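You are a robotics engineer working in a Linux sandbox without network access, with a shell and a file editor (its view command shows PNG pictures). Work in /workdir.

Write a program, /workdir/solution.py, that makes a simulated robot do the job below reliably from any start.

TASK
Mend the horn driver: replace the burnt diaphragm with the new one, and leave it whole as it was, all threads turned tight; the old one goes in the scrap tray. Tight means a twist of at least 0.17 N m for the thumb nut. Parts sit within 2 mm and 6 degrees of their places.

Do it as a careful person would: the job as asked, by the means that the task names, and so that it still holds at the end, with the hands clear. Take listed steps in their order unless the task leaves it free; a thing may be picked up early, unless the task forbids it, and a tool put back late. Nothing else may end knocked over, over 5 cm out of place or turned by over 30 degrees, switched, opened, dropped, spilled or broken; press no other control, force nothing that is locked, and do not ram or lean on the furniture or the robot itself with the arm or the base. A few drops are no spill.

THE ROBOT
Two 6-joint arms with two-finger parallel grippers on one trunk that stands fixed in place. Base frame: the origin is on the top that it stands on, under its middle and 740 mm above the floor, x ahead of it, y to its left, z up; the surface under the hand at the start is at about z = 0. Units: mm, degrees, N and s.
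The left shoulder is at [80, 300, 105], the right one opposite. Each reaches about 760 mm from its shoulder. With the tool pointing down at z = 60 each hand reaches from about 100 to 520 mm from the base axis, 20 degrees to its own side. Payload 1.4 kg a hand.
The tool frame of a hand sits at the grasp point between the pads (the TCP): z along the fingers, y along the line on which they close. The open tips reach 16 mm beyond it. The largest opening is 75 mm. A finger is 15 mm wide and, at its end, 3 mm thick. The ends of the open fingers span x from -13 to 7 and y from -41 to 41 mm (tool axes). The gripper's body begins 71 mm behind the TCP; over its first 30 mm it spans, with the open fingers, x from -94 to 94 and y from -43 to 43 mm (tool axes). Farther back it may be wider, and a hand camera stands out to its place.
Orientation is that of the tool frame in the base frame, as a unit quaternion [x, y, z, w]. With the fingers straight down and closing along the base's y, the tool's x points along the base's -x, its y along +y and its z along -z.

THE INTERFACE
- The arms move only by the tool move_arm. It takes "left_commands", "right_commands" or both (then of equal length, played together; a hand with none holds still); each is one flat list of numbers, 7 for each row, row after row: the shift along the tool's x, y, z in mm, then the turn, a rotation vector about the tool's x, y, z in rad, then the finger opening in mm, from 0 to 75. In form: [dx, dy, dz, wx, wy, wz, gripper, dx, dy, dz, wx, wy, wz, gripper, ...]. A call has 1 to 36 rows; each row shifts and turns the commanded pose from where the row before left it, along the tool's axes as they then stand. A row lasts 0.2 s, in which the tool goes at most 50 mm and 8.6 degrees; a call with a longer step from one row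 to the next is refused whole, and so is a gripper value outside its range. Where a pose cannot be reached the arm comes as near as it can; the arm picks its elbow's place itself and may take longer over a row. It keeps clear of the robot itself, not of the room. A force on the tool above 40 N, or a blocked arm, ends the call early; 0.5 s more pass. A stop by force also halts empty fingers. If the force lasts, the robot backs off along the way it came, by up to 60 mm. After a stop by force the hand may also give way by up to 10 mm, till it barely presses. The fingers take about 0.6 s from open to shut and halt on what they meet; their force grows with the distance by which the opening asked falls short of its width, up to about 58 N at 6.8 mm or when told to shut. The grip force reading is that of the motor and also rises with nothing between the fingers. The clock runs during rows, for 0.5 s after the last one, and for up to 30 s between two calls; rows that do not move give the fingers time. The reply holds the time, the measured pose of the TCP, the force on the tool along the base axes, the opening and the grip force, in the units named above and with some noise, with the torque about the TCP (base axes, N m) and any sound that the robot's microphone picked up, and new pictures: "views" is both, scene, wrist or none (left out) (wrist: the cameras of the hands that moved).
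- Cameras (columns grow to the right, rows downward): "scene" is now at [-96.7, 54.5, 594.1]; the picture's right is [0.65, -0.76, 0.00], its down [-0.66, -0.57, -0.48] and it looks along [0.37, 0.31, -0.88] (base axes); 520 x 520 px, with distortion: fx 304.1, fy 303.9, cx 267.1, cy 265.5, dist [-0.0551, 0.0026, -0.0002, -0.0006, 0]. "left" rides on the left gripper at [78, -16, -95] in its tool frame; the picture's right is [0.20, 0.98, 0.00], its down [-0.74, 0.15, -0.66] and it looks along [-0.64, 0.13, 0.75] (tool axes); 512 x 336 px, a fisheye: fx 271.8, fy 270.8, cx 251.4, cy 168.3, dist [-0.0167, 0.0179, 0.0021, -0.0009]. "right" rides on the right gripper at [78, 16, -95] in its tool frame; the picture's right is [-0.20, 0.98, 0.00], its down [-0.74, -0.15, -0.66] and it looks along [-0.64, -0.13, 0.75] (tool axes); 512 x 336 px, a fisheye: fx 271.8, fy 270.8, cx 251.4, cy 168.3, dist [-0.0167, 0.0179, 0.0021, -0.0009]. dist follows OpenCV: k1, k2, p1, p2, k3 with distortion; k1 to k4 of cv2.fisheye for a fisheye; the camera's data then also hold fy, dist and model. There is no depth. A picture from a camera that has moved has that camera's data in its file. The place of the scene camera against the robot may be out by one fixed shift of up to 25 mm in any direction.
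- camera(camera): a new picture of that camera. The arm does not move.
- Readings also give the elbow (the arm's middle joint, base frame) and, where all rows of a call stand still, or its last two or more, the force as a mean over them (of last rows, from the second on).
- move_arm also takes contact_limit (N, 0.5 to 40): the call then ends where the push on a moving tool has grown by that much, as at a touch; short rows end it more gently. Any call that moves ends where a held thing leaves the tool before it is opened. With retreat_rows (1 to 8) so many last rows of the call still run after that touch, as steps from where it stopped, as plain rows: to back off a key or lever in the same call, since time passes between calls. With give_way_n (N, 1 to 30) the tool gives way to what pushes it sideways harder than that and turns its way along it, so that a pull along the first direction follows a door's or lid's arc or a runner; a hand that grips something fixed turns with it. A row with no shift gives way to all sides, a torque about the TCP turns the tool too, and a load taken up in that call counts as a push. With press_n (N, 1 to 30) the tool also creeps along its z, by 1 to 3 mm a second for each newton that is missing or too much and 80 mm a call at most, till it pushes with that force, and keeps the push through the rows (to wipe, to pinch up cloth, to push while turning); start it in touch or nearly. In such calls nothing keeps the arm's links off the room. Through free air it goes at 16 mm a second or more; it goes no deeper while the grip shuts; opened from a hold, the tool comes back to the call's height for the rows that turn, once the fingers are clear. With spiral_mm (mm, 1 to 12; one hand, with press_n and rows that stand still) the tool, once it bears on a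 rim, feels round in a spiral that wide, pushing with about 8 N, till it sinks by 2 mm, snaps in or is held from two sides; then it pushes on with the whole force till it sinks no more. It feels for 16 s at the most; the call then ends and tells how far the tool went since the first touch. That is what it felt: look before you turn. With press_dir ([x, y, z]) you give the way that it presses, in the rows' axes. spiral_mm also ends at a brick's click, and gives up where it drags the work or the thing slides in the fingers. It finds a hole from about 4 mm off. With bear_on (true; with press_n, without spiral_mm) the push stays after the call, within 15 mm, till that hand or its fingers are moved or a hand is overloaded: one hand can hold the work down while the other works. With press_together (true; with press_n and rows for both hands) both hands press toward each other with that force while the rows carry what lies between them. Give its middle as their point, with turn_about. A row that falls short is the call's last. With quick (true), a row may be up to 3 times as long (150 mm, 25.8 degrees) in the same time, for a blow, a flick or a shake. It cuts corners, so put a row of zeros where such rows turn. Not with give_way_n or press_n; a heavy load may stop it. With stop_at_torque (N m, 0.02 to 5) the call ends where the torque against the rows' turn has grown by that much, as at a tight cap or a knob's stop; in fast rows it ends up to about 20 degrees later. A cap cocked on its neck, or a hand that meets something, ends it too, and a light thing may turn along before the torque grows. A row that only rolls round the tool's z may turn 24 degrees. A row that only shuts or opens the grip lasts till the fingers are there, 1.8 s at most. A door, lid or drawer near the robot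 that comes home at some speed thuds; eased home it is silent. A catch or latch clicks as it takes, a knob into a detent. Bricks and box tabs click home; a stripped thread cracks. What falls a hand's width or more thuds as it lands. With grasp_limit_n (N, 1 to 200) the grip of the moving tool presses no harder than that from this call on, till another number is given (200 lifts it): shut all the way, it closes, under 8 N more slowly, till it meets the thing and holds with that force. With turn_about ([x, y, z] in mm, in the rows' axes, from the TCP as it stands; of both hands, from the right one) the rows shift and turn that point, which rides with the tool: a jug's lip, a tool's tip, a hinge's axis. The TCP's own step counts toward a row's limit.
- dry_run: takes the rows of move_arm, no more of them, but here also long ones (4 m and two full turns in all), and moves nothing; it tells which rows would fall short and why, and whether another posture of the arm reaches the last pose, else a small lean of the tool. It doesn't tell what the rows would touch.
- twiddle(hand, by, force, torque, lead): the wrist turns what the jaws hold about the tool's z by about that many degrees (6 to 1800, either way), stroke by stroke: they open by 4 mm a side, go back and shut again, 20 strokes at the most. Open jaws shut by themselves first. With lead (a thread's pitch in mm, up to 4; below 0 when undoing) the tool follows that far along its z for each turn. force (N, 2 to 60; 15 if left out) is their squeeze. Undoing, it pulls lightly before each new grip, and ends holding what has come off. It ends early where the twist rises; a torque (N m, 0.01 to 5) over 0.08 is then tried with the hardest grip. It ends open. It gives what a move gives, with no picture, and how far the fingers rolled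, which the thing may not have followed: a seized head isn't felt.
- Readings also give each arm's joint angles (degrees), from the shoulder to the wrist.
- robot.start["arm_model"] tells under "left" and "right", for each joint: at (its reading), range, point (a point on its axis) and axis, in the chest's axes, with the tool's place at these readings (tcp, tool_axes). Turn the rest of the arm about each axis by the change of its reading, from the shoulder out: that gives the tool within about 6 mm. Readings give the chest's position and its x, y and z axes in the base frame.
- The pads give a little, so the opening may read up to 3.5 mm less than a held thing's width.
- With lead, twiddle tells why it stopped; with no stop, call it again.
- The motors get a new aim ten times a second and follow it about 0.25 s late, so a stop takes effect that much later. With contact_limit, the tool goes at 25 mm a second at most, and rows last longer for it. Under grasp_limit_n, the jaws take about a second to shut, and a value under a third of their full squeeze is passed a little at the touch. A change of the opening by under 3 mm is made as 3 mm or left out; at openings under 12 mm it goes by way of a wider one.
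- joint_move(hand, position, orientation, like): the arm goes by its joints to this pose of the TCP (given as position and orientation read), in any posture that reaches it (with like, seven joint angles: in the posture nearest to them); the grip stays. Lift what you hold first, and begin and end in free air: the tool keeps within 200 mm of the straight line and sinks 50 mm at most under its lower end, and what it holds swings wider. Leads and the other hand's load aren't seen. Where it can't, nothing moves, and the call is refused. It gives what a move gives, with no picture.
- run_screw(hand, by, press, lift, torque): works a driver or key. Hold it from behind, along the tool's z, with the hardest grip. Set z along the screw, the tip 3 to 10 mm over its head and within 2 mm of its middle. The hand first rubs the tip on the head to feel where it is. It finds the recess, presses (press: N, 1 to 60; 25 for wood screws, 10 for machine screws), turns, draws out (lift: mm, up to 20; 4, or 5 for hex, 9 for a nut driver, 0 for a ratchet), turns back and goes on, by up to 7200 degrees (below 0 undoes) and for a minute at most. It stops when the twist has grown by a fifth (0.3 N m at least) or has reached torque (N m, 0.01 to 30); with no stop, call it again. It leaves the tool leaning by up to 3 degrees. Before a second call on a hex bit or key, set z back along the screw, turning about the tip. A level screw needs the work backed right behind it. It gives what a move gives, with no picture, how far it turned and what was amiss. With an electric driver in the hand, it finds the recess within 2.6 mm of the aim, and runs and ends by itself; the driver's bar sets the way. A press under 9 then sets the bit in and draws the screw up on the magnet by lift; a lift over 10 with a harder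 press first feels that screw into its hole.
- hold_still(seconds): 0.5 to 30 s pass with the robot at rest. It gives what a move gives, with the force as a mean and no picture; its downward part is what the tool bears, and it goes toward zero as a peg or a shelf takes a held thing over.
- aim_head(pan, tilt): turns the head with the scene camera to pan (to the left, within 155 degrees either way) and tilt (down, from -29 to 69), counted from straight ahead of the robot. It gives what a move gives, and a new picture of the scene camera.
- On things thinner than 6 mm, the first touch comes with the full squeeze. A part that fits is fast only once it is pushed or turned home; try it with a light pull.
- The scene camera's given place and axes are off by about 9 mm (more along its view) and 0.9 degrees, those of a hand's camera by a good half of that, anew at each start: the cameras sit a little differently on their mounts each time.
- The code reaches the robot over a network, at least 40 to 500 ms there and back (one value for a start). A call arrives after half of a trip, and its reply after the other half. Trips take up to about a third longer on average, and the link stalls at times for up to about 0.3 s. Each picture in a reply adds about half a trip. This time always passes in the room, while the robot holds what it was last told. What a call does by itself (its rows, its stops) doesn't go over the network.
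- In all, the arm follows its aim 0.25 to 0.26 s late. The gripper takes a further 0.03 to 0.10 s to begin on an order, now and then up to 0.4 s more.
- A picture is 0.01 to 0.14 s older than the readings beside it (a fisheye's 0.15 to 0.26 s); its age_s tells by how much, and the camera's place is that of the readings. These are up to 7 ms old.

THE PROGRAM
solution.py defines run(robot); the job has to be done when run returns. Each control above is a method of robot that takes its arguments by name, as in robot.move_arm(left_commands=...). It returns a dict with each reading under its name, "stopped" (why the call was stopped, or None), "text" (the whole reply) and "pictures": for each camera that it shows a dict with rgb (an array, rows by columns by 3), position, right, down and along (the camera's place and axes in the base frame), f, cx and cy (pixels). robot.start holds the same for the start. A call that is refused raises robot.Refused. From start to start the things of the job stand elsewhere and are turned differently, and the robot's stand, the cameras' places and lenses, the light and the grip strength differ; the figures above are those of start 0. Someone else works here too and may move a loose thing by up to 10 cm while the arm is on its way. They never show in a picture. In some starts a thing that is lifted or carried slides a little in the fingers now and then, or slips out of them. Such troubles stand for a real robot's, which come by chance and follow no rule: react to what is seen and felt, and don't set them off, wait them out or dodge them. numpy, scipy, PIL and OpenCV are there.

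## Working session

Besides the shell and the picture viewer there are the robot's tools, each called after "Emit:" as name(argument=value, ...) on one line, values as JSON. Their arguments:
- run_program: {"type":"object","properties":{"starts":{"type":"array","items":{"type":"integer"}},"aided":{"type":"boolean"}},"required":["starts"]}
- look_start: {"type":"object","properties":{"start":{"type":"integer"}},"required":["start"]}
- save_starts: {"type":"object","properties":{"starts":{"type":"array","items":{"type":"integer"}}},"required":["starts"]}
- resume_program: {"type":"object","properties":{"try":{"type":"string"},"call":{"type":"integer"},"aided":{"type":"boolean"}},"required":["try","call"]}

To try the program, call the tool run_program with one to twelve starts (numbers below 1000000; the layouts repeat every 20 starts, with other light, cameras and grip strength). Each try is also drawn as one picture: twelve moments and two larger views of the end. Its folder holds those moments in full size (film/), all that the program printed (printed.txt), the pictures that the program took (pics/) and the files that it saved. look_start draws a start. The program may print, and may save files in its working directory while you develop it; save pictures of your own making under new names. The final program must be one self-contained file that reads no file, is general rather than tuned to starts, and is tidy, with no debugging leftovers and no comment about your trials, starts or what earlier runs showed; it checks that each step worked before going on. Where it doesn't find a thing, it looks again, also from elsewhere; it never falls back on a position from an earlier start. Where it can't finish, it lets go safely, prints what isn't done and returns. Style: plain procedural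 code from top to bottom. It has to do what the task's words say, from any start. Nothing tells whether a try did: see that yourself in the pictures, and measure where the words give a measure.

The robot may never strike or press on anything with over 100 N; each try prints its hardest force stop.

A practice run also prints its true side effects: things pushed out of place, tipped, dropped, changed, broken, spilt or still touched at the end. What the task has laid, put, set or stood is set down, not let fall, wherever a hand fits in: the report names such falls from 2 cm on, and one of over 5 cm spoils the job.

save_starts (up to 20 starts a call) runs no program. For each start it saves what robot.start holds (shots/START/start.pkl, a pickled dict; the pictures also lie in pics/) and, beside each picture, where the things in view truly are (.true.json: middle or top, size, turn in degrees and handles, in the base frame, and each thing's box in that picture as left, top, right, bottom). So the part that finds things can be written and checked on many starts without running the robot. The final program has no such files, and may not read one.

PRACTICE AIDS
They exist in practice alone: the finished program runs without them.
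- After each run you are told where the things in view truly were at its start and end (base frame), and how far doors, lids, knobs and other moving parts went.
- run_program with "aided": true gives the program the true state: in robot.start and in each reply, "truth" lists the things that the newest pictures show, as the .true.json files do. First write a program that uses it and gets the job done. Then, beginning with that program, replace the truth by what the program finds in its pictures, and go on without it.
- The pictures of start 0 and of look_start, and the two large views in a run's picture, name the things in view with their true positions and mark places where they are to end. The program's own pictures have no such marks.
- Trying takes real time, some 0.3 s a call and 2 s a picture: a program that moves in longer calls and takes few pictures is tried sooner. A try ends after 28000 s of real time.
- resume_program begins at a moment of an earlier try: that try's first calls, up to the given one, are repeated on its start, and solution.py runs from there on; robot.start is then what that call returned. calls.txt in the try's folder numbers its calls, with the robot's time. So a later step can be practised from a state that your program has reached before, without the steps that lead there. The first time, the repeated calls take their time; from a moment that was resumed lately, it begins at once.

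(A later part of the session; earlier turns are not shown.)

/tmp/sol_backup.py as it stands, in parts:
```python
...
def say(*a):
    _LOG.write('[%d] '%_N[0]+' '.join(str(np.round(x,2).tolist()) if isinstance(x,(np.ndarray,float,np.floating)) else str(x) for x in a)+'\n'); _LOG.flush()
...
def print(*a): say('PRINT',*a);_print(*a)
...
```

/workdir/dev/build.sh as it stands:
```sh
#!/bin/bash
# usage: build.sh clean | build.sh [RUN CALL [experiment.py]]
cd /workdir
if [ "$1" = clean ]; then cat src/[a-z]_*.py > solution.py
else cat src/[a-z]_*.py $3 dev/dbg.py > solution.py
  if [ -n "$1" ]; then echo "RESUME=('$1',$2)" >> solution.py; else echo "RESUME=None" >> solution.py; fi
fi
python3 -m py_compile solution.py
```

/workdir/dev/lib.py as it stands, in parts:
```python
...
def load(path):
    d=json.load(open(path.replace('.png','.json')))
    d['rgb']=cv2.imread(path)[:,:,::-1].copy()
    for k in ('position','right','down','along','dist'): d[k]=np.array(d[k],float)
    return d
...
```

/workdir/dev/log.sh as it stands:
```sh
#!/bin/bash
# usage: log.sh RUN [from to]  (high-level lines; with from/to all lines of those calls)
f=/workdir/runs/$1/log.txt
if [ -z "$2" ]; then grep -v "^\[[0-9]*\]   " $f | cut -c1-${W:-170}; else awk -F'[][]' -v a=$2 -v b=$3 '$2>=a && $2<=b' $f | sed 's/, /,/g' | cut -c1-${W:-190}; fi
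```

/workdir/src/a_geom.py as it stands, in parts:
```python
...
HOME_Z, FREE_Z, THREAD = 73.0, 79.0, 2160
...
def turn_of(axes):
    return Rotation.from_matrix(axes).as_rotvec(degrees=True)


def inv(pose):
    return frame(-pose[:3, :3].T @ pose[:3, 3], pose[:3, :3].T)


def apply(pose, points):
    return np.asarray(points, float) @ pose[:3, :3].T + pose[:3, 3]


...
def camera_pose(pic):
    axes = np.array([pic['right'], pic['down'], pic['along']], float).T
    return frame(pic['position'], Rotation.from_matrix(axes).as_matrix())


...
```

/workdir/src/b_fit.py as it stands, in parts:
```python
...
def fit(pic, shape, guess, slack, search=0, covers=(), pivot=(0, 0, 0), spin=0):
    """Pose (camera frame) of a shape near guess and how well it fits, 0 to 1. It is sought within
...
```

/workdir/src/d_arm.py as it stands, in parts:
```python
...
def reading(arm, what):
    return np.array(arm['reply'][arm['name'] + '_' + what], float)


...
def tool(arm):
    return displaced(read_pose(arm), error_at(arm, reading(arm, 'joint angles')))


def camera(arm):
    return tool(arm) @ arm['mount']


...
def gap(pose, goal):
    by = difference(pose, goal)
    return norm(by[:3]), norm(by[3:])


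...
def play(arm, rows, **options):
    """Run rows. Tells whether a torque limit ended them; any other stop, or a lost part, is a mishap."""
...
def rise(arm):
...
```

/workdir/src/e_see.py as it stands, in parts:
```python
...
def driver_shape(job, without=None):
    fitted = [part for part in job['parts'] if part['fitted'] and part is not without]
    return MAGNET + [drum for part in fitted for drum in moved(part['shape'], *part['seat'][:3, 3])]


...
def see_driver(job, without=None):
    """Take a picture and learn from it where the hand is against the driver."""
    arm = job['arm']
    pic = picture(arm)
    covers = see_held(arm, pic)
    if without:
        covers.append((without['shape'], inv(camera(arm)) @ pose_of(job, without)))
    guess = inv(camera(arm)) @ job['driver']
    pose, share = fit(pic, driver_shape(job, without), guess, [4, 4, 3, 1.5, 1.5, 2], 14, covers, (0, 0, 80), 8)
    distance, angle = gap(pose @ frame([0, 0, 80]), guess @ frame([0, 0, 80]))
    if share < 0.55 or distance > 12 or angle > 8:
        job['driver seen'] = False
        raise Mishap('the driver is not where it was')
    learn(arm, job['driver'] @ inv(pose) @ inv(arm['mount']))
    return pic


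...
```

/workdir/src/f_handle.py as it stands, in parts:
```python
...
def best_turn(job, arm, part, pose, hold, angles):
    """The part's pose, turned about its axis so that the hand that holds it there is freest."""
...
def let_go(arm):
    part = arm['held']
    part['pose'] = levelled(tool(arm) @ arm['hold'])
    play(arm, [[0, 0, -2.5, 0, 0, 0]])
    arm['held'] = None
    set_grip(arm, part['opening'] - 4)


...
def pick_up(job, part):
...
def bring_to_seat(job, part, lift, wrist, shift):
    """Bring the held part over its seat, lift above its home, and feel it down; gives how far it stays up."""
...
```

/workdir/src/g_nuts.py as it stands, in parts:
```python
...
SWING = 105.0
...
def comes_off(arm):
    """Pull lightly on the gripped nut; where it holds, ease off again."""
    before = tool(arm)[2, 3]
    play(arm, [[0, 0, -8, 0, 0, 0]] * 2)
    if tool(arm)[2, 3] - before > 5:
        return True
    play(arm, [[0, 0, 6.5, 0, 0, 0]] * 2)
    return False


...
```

View /workdir/pics/a.png

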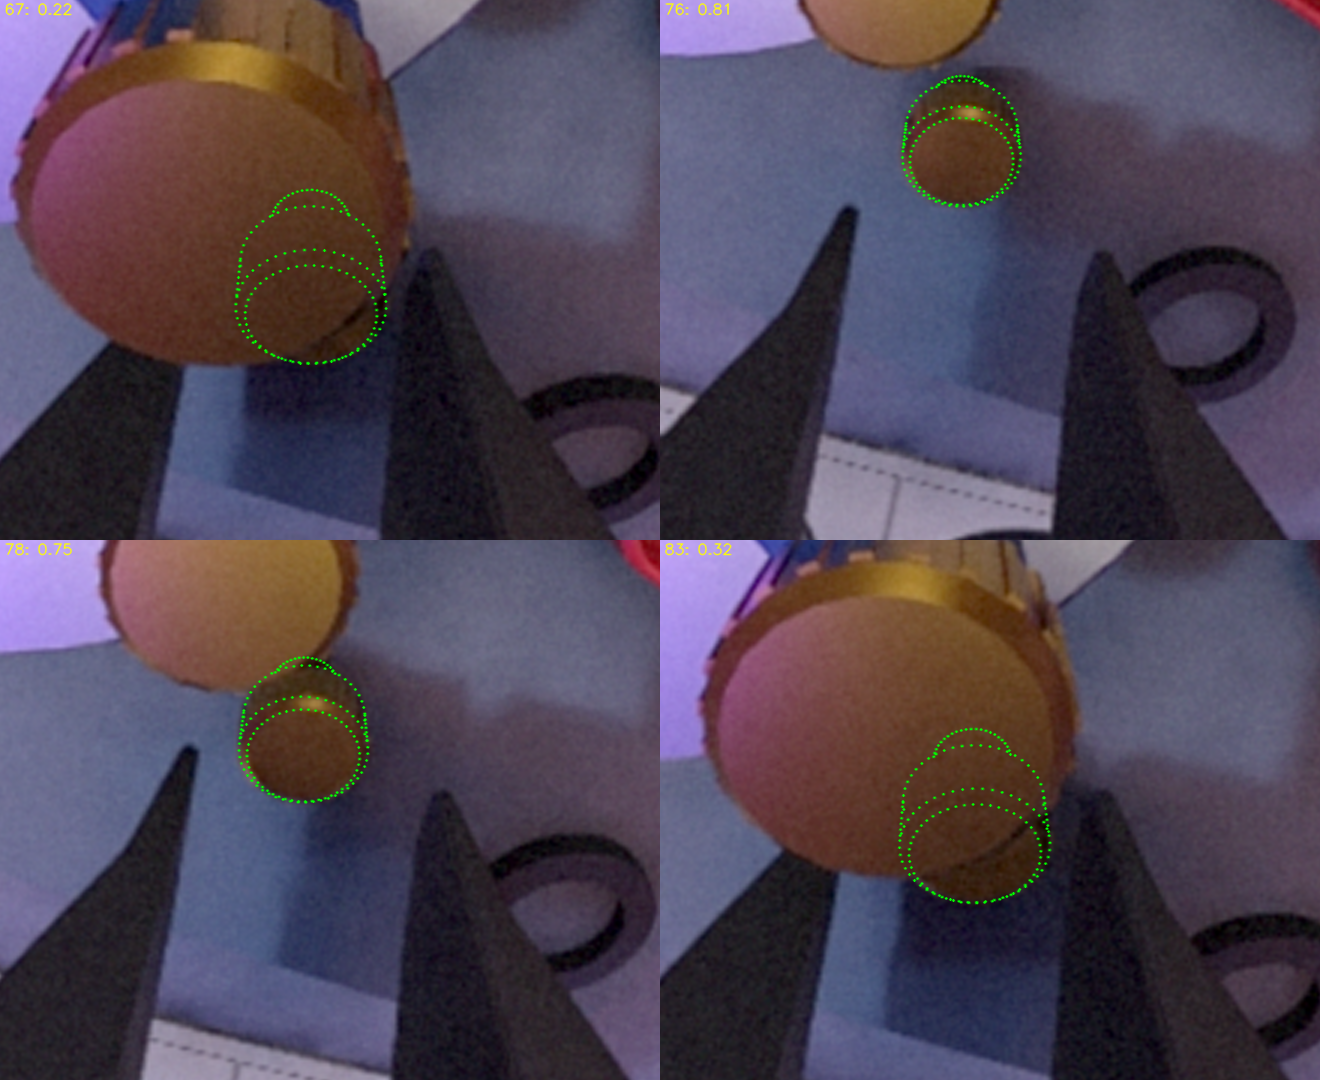

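```bash
cd /workdir
cat > dev/t10.py <<'E'
exec(open('/workdir/dev/lib.py').read())
rows=[]
for run in sys.argv[1:]:
    F=pickle.load(open(f'/workdir/runs/{run}/fits.pkl','rb'));last=None
    for c,(pic,fits) in sorted(F.items()):
        for f in fits:
            if f[0][0][2]==70 and f[8]==8:
                d=inv(f[1])@f[2];cam=camera_pose(pic)
                if last is not None:
                    g=gap(last,cam);rows.append((g[0],g[1],*np.abs(apply(d,[0,0,80])-[0,0,80]),*np.abs(turn_of(d[:3,:3])),f[3],len(f[0])))
                last=cam
r=np.array(rows)
for nm,m in (('small',(r[:,0]<35)&(r[:,1]<8)),('mid',~((r[:,0]<35)&(r[:,1]<8))&(r[:,1]<40)),('big',r[:,1]>=40)):
    print(nm,m.sum(),'median',np.median(r[m,2:9],0).round(2),'90%',np.percentile(r[m,2:8],90,0).round(2),'max',r[m,2:8].max(0).round(1),'minq',r[m,8].min().round(2))
E
python3 dev/t10.py 015_start0 015_start1 015_start2 015_start4 015_start7; grep -h STEP runs/015_start2/log.txt; for s in 0 1 2 4 7; do echo $s; grep "g0 " runs/015_start$s/log.txt | grep "move" | grep -E " w [2-5][0-9]\.[0-9] [0-2]\.[0-9] j" | cut -c1-150; done
```

```text
small 202 median [0.3  0.33 0.17 0.07 0.09 0.17 0.79] 90% [0.97 0.99 0.49 0.28 0.28 1.05] max [1.6 2.2 0.9 1.5 0.6 7. ] minq 0.61
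mid 19 median [0.41 0.87 0.33 0.15 0.25 0.34 0.85] 90% [1.5  1.85 1.59 0.42 0.48 0.82] max [1.8 3.  2.1 0.9 0.8 1.1] minq 0.71
big 24 median [2.2  1.29 0.46 0.18 0.28 0.24 0.76] 90% [3.11 2.27 1.17 0.55 0.73 0.54] max [3.3 3.  2.7 0.8 1.1 0.9] minq 0.64
[0] ==== STEP lay_out new diaphragm
[49] ==== STEP take_off thumb nut
[109] ==== STEP take_off thumb nut
[175] ==== STEP take_off thumb nut
[236] ==== STEP take_off back cap
[266] ==== STEP scrap burnt diaphragm
[319] ==== STEP fit_part new diaphragm
[361] ==== STEP fit_part back cap
[463] ==== STEP screw_on thumb nut
0
1
2
4
[181]   . move l 6 [-56.6, -110.2, -8.3] 0 g0  t 335.7 [325.7, 192.8, 139.2] F [-2.0, 1.2, -1.5] M [0.0, -0.01, -0.05] w 54.5 0.2 j [80.9, 14.9]  
[182]   . move l 4 [-1.3, -3.8, 84.1] 0 g0  t 336.7 [327.3, 191.8, 137.5] F [-0.2, 0.5, -0.3] M [0.0, 0.0, -0.03] w 28.1 0.1 j [80.5, 15.1] stopped in
7
```

```bash
cd /workdir && cat > dev/sub.py <<'E'
def sub(f,a,b):
    f='/workdir/src/'+f;s=open(f).read(); assert s.count(a)==1,(f,a,s.count(a)); open(f,'w').write(s.replace(a,b))
E
python3 - <<'E'
exec(open('dev/sub.py').read())
sub('e_see.py',"""    guess = inv(camera(arm)) @ job['driver']
    pose, share = fit(pic, driver_shape(job, without), guess, [4, 4, 3, 1.5, 1.5, 2], 14, covers, (0, 0, 80), 8)
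""","""    guess, shape = inv(camera(arm)) @ job['driver'], driver_shape(job, without)
    pose, share = fit(pic, shape, guess, [4, 4, 3, 0.7, 0.7, 0.25 if arm['held'] else 0.7], 14, covers, (0, 0, 80))
    if share < 0.6:
        pose, share = fit(pic, shape, guess, [4, 4, 3, 1.5, 1.5, 2], 14, covers, (0, 0, 80), 8)
""")
sub('g_nuts.py',"""    before = tool(arm)[2, 3]
    play(arm, [[0, 0, -8, 0, 0, 0]] * 2)
    if tool(arm)[2, 3] - before > 5:
        return True
    play(arm, [[0, 0, 6.5, 0, 0, 0]] * 2)
    return False
""","""    before, pulled = tool(arm)[2, 3], 0
    for pull in (15, 5, 5, 5):
        play(arm, [[0, 0, -pull / 2, 0, 0, 0]] * 2)
        pulled += pull
        if reading(arm, 'wrist_force')[2] < -6.5:
            break
        if tool(arm)[2, 3] - before > 6:
            return True
    play(arm, [[0, 0, (pulled - 4) / 2, 0, 0, 0]] * 2)
    return False
""")
E
cat > dev/e6.py <<'E'

def spiral(arm,n,mm):
    z=tool(arm)[:3,3]
    arm['reply']=arm['robot'].move_arm(left_commands=[0,0,0,0,0,0,0.]*2,press_n=n,spiral_mm=mm)
    say('SPIRAL',tool(arm)[:3,3]-z,arm['reply']['stopped'])
def report(job,part):
    arm=job['arm'];see_driver(job)
    rel=inv(job['driver']@part['seat'])@tool(arm)@arm['hold']
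    say('REL',rel[:3,3],turn_of(rel[:3,:3]))
def experiment(job):
    arm=job['arm'];cap=job['cap']
    pick_up(job,cap)
    for shift in [(2.5,0),(0,2.5),(-2,-2),(0,0),(0,0)]:
        try:
            h=bring_to_seat(job,cap,0,0,shift);report(job,cap)
            if h>6: spiral(arm,6,4);report(job,cap)
        except Mishap as m: say('M',m)
    let_go(arm);cap['fitted']=True
    nut=job['nuts'][2];rise(arm);pick_up(job,nut);nut['seat'][2,3]=FREE_Z
    for shift in [(0,0),(2.5,0),(0,2.5),(-2.5,0),(0,-2.5),(1.2,1.2),(-1.2,-1.2)]:
        try:
            h=bring_to_seat(job,nut,0,SWING,shift);report(job,nut)
            spiral(arm,5,4);report(job,nut)
        except Mishap as m: say('M',m)
E
dev/build.sh 015_start2 361 dev/e6.py
```

```text
(no output)
```

Emit:
resume_program(try="015_start2", call=361, aided=true)

```text
start 2: the program ran to its end; ended at 962 s after 268 calls; force stops 0; side effects: hd nut1 is still touched; picture: runs/016_start2/film.png
truly, at the start (base frame, mm): new diaphragm middle [290.0, -211.0, 27.0], turned 120.0 degrees; driver back cap middle [271.0, 105.0, 80.0], turned -90.0 degrees; thumb nut middle [229.0, 105.0, 86.0], turned -90.0 degrees; thumb nut middle [313.0, 57.0, 86.0], turned -90.0 degrees; thumb nut middle [313.0, 153.0, 86.0], turned -90.0 degrees; scrap tray inside top [255.0, 260.0, 20.0], turned -90.0 degrees; yellow patch plug middle [413.0, -394.0, 7.0], turned 0.0 degrees; green patch plug middle [413.0, 414.0, 7.0], turned 180.0 degrees; scrap tray middle [255.0, 260.0, 29.0], turned -90.0 degrees; yellow patch plug middle [327.0, -394.0, 7.0], turned 0.0 degrees; driver leaflet middle [571.0, 351.0, 133.0], turned -89.0 degrees; green patch plug middle [327.0, 414.0, 7.0], turned -180.0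 degrees; blue patch plug middle [288.0, -394.0, 7.0], turned 0.0 degrees; red patch plug middle [288.0, 414.0, 7.0], turned 180.0 degrees; horn driver magnet middle [285.0, 105.0, 49.0], turned -90.0 degrees; yellow patch lead middle [370.0, -500.0, 3.0]
truly, at the end (base frame, mm): driver back cap middle [292.0, 91.0, 80.0], turned 30.0 degrees; thumb nut middle [231.0, 17.0, 29.0], turned -113.0 degrees; thumb nut middle [313.0, 56.0, 92.0], turned 35.0 degrees; thumb nut middle [390.0, 72.0, 29.0], turned -68.0 degrees; burnt diaphragm middle [260.0, 260.0, 31.0], turned -59.0 degrees; scrap tray inside top [255.0, 260.0, 20.0], turned -90.0 degrees; horn driver magnet middle [285.0, 104.0, 49.0], turned -90.0 degrees; driver board middle [315.0, 10.0, 12.0], turned -90.0 degrees; yellow patch plug middle [413.0, -394.0, 7.0], turned 0.0 degrees; yellow patch plug middle [327.0, -394.0, 7.0], turned 0.0 degrees; blue patch plug middle [288.0, -394.0, 7.0], turned 0.0 degrees; scrap tray middle [255.0, 260.0, 29.0], turned -90.0 degrees; yellow patch lead middle [370.0, -500.0, 3.0]; blue patch plug middle [202.0, -394.0, 7.0], turned 0.0 degrees; blue patch lead middle [245.0, -500.0, 3.0]; green patch plug middle [327.0, 414.0, 7.0], turned -180.0 degrees
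```

```bash
cd /workdir && grep -E "REL|SPIRAL|bring_to_seat|^\[[0-9]*\] M |^\[[0-9]*\] hold|take_hold" runs/016_start2/log.txt | sed 's/, /,/g' | cut -c1-200; grep "spira=" runs/016_start2/log.txt | sed 's/, /,/g' | cut -c40-420 | head -4
```

```text
[374] <take_hold back cap [386.5,166.5,14.8]/0 -> None [0.35,0.0,22.84] tcp [386.98,166.8,37.67]
[391] <bring_to_seat back cap 0 -> 13.6
[392] REL [2.24,-0.49,13.89] [-0.12,-0.18,-0.06]
[393] SPIRAL [1.71,1.8,-2.75] None
[394] hold [0.1,-0.2,19.9]/0
[394] REL [3.9,-0.51,14.2] [-1.38,-0.41,0.11]
[409] <bring_to_seat back cap 0 -> 13.2
[410] REL [-0.5,1.6,13.45] [-0.5,-0.12,-0.04]
[411] SPIRAL [-0.1,-1.42,-13.31] stopped in row 2 (left hand): it sank and bears again,or is held from two sides; the commanded pose is now the measured one
[412] hold [-0.0,-0.2,19.2]/0
[412] REL [-0.66,0.37,0.52] [0.01,-0.03,-0.15]
[427] <bring_to_seat back cap 0 -> 14.09
[428] REL [-1.55,-2.62,13.79] [-0.36,-0.29,-0.02]
[429] SPIRAL [0.69,4.62,-13.18] stopped in row 2 (left hand): it sank and bears again,or is held from two sides; the commanded pose is now the measured one
[430] hold [-0.0,-0.1,18.4]/1
[430] REL [-1.03,0.69,1.36] [-1.35,-0.67,-0.34]
[454] <bring_to_seat back cap 0 -> -0.01
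[455] REL [-0.25,-0.46,0.59] [-0.22,0.26,-0.04]
[461] hold [0.7,-0.2,21.0]/0
[473] <bring_to_seat back cap 0 -> 13.18
[474] REL [1.19,-0.53,13.62] [-0.48,-0.25,0.04]
[475] SPIRAL [-1.66,1.06,-12.63] stopped in row 2 (left hand): it sank and bears again,or is held from two sides; the commanded pose is now the measured one
[476] REL [-0.56,0.42,0.85] [-0.03,0.22,0.05]
[493] <take_hold thumb nut [305.5,-10.5,17.3]/1 -> None [0.7,0.0,26.71] tcp [306.62,-10.26,43.98]
[506] <bring_to_seat thumb nut 0 -> 3.8
[507] REL [1.77,-0.53,4.62] [-0.18,0.07,105.88]
[508] SPIRAL [0.87,1.28,-0.7] None
[509] REL [1.99,-1.6,5.03] [-1.43,2.17,105.31]
[523] <bring_to_seat thumb nut 0 -> 3.76
[524] REL [2.32,-1.71,4.64] [0.12,0.29,105.39]
[525] SPIRAL [-0.2,0.07,-0.76] None
[526] REL [2.57,-2.53,4.97] [-1.38,1.74,105.87]
[543] <bring_to_seat thumb nut 0 -> 3.28
[544] REL [-0.6,1.53,3.71] [0.1,0.16,105.73]
[545] SPIRAL [-0.61,-1.78,-2.37] None
[546] hold [1.7,-0.0,26.1]/3
[546] REL [-0.5,-1.48,2.57] [-0.04,2.44,106.24]
[572] <bring_to_seat thumb nut 0 -> 1.69
[573] hold [2.7,-0.2,26.4]/5
[573] REL [-0.8,-0.8,1.85] [-0.13,2.04,105.83]
[574] SPIRAL [0.94,1.37,-2.42] None
[575] hold [1.8,0.1,25.1]/4
[575] REL [-0.65,-1.0,1.78] [-0.75,3.05,104.79]
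[589] <bring_to_seat thumb nut 0 -> 4.43
[590] REL [-0.5,-2.25,4.06] [0.06,-0.11,105.53]
[591] SPIRAL [-0.13,0.32,-0.75] None
[592] REL [-0.22,-3.19,4.29] [-1.28,1.82,105.57]
[606] <bring_to_seat thumb nut 0 -> 3.59
[607] REL [1.44,0.39,4.24] [-0.31,0.16,105.86]
[608] SPIRAL [1.06,1.47,-0.83] None
[609] REL [1.67,-0.25,4.26] [-1.34,1.74,105.09]
[626] <bring_to_seat thumb nut 0 -> 2.91
[627] hold [2.8,-0.1,25.7]/6
[627] REL [-1.05,-1.11,2.15] [-0.49,2.18,105.73]
[628] SPIRAL [1.33,1.74,-2.34] None
[629] hold [1.7,0.4,24.7]/5
[629] REL [-0.9,-1.09,1.87] [-0.54,3.05,104.82]
ress=6 spira=4 t 593.6 [287.9,97.7,104.8] F [0.1,0.4,5.3] M [0.19,0.02,-0.02] w 54.5 23.1 j [67.9,48.3]  the left tool went since the first touch: [1.0,0.8,-2.5]
ress=6 spira=4 t 614.6 [282.9,96.7,91.2] F [1.1,-1.0,2.5] M [0.11,0.09,-0.01] w 54.5 22.5 j [66.8,48.9] stopped in row 2 (left hand): it sank and bears again,or is held from two sides; the commanded pose is now the measured one the left tool went since the first touch: [-0.1,-1.2,-13.4] | stopped in row 2 (left hand): it sank and bears again,or is held from two sides; the comman
ress=6 spira=4 t 643.1 [282.7,98.2,91.1] F [-0.1,0.7,-0.2] M [0.05,-0.05,0.02] w 54.8 23.2 j [64.3,48.5] stopped in row 2 (left hand): it sank and bears again,or is held from two sides; the commanded pose is now the measured one the left tool went since the first touch: [0.0,3.9,-13.1] | stopped in row 2 (left hand): it sank and bears again,or is held from two sides; the command
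ress=6 spira=4 t 689.8 [283.6,97.4,92.7] F [-0.5,-0.1,-0.9] M [-0.06,0.02,-0.04] w 54.5 22.1 j [67.7,51.1] stopped in row 2 (left hand): it sank and bears again,or is held from two sides; the commanded pose is now the measured one the left tool went since the first touch: [-1.6,0.9,-12.7] | stopped in row 2 (left hand): it sank and bears again,or is held from two sides; the comm
```

```bash
cd /workdir && W=150 dev/log.sh 016_start2 497 524 | grep -v truth | sed 's/  \. move l//; s/ g0 / /; s/ M \[[^]]*\]//; s/ w [0-9.]* [0-9.]*//' | cut -c1-110; python3 - <<'E'
import pickle,numpy as np
s=pickle.load(open('shots/2/start.pkl','rb'))
for k,v in s['arm_model']['left'].items(): print(k,np.round(np.array(v,float),2).tolist())
E
```

```text
[497]  1 [0.0,0.0,0.0] 0 views=wrist t 719.0 [308.0,46.3,139.5] F [1.7,-0.5,-0.4] j [78.9,96.5]  
[497]   fit n=3 q 0.88 d [-0.2,-0.2,0.1] [0.3,-0.1,-0.0]
[497]   fit n=16 q 0.75 d [2.4,-1.2,-0.1] [0.5,-0.3,0.0]
[498]  1 [-1.3,-3.3,14.7] 0  t 720.3 [311.8,45.6,131.2] F [0.0,0.4,-0.6] j [76.7,97.7]  
[499]  1 [0.0,0.0,6.3] 0  t 721.2 [313.2,45.1,126.8] F [0.2,-0.7,0.8] j [76.3,98.0]  
[500]  1 [0.0,0.0,0.0] 0 views=wrist t 722.1 [312.9,44.9,126.7] F [-1.2,-0.1,-0.2] j [76.4,98.0]  
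[500]   fit n=3 q 0.85 d [-0.1,-0.2,0.0] [0.6,-0.2,0.0]
[500]   fit n=16 q 0.72 d [-0.9,-0.8,-0.5] [0.1,0.3,-0.1]
[501]  1 [1.4,1.4,9.4] 0  t 723.4 [311.1,45.4,116.5] F [-1.5,0.6,-0.3] j [74.9,97.7]  
[502]  1 [0.0,0.0,0.0] 0 views=wrist t 724.3 [311.8,46.0,116.3] F [-0.4,0.0,0.1] j [74.8,97.7]  
[502]   fit n=3 q 0.9 d [-0.1,-0.2,-0.1] [0.7,-0.2,0.0]
[502]   fit n=16 q 0.74 d [-0.0,0.1,0.1] [-0.1,-0.0,-0.1]
[503]  1 [1.4,-0.3,2.0] 0  t 725.5 [311.9,44.5,114.8] F [1.9,-0.9,-0.4] j [74.5,97.7]  
[504]  1 [0.2,0.5,2.0] 0  t 726.4 [312.0,44.4,113.2] F [0.3,-0.4,1.5] j [74.1,97.7]  
[505]  1 [0.2,0.7,2.0] 0  t 727.3 [312.1,44.4,113.1] F [0.6,0.0,3.7] j [74.0,97.6]  
[506]  1 [0.2,0.7,0.3] 0  t 728.2 [312.0,44.4,113.2] F [1.9,-1.1,4.8] j [73.8,97.5]  
[506] <lower [314.6,48.0,105.7]/1 2 -> 3.8
[506] <bring_to_seat thumb nut 0 -> 3.8
[507]  1 [0.0,0.0,0.0] 0 views=wrist t 729.1 [312.0,44.4,113.1] F [0.9,-0.6,4.2] j [73.8,97.5]  
[507]   fit n=3 q 0.88 d [-0.1,-0.2,-0.1] [0.5,-0.4,0.0]
[507]   fit n=16 q 0.72 d [-1.0,0.3,-1.0] [-0.0,-0.0,-0.1]
[507] REL [1.77,-0.53,4.62] [-0.18,0.07,105.88]
[508]  2 [0.0,0.0,0.0] 0 press=5 spira=4 t 746.4 [312.9,45.8,112.4] F [-1.2,1.3,7.0] j [72.0,96.1]  the l
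[508] SPIRAL [0.87,1.28,-0.7] None
[509]  1 [0.0,0.0,0.0] 0 views=wrist t 747.3 [312.9,45.8,112.3] F [-1.2,1.7,7.1] j [72.0,96.1]  
[509]   fit n=3 q 0.87 d [-0.1,-0.2,0.0] [0.5,-0.2,0.0]
[509]   fit n=16 q 0.73 d [0.5,1.6,-0.9] [0.4,-0.1,0.1]
[509] REL [1.99,-1.6,5.03] [-1.43,2.17,105.31]
[510]  1 [-0.5,-0.3,-21.2] 0  t 748.5 [314.6,49.6,115.5] F [-2.1,2.0,-1.4] j [76.5,96.2]  
[511]  1 [3.0,0.0,-18.1] 0  t 749.4 [316.0,46.0,127.4] F [1.3,0.1,-0.9] j [78.2,96.3]  
[512]  1 [0.9,2.6,-5.9] 0  t 750.3 [314.7,45.1,135.8] F [1.1,-0.8,-1.0] j [78.2,96.6]  
[513]  1 [0.0,0.0,0.0] 0 views=wrist t 751.2 [314.7,45.2,135.8] F [1.7,-0.5,-1.0] j [78.2,96.6]  
[513]   fit n=3 q 0.84 d [-0.2,-0.1,0.2] [0.7,-0.2,0.0]
[513]   fit n=16 q 0.74 d [-0.3,-2.4,2.2] [-0.3,0.1,0.0]
[514]  1 [2.0,1.4,11.0] 0  t 752.5 [312.4,45.5,130.1] F [0.6,-0.6,0.0] j [77.4,97.3]  
[515]  1 [0.9,-1.0,5.4] 0  t 753.4 [311.3,44.1,125.3] F [-0.6,-1.0,-0.9] j [76.5,97.6]  
[516]  1 [0.0,0.0,0.0] 0 views=wrist t 754.3 [311.0,43.9,125.3] F [-0.1,-0.5,0.0] j [76.5,97.6]  
[516]   fit n=3 q 0.86 d [-0.1,-0.2,-0.0] [0.7,-0.4,0.0]
[516]   fit n=16 q 0.72 d [0.5,-0.1,-0.0] [-0.2,0.1,-0.1]
[517]  1 [-1.3,-1.8,7.7] 0  t 755.5 [313.3,42.8,121.8] F [-0.1,-0.4,0.1] j [75.2,97.6]  
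[518]  1 [-1.2,0.7,4.1] 0  t 756.4 [313.9,43.2,117.8] F [-0.2,-0.1,-0.7] j [75.1,97.6]  
[519]  1 [0.0,0.0,0.0] 0 views=wrist t 757.3 [313.9,43.2,117.7] F [-0.1,-0.3,0.3] j [75.1,97.6]  
[519]   fit n=3 q 0.85 d [-0.1,-0.2,-0.1] [0.4,-0.3,0.0]
[519]   fit n=16 q 0.73 d [0.4,0.9,-0.5] [0.1,-0.1,-0.0]
[520]  1 [-1.4,1.1,2.1] 0  t 758.6 [313.0,44.7,113.9] F [-0.8,0.2,-0.1] j [74.6,97.3]  
[521]  1 [-0.7,-0.6,0.3] 0  t 759.5 [313.6,44.7,113.8] F [0.0,-0.9,0.5] j [74.5,97.2]  
[522]  1 [-0.3,-0.0,2.0] 0  t 760.3 [313.8,44.7,113.1] F [1.2,-0.4,3.2] j [74.2,96.8]  
[523]  1 [-0.2,0.1,2.0] 0  t 761.2 [313.8,44.7,113.0] F [1.4,-1.5,4.7] j [74.0,96.9]  
[523] <lower [317.1,48.0,105.7]/1 2 -> 3.76
[523] <bring_to_seat thumb nut 0 -> 3.76
[524]  1 [0.0,0.0,0.0] 0 views=wrist t 762.1 [313.7,44.7,113.0] F [1.5,-0.9,4.4] j [74.0,96.9]  
[524]   fit n=3 q 0.88 d [-0.1,-0.2,0.0] [0.5,-0.3,-0.0]
[524]   fit n=16 q 0.73 d [-0.0,1.3,-1.0] [-0.0,-0.2,0.1]
[524] REL [2.32,-1.71,4.64] [0.12,0.29,105.39]
at [0.5, 24.71, 0.01, 77.12, 78.39, 89.51, 0.49]
range [[-148.0, 173.0], [-88.0, 118.0], [0.0, 0.0], [2.0, 175.0], [-88.0, 88.0], [2.0, 178.0], [-118.0, 118.0]]
point [[60.0, 300.0, -40.9], [80.0, 299.8, 0.0], [80.0, 299.8, 0.0], [190.3, 298.8, 239.9], [442.4, 296.6, 248.4], [481.6, 296.3, 174.2], [442.0, 296.4, 139.1]]
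axis [[0.0, 0.0, -1.0], [0.01, 1.0, 0.0], [0.0, 0.0, 0.0], [0.01, 1.0, 0.0], [0.01, 1.0, 0.0], [1.0, -0.01, -0.0], [0.0, 0.01, 1.0]]
slides [0.0, 0.0, 0.0, 0.0, 0.0, 0.0, 0.0]
tcp [397.5, 295.3, 8.2]
tool_axes [[-1.0, 0.0, 0.0], [0.0, 1.0, -0.01], [-0.0, -0.01, -1.0]]
```

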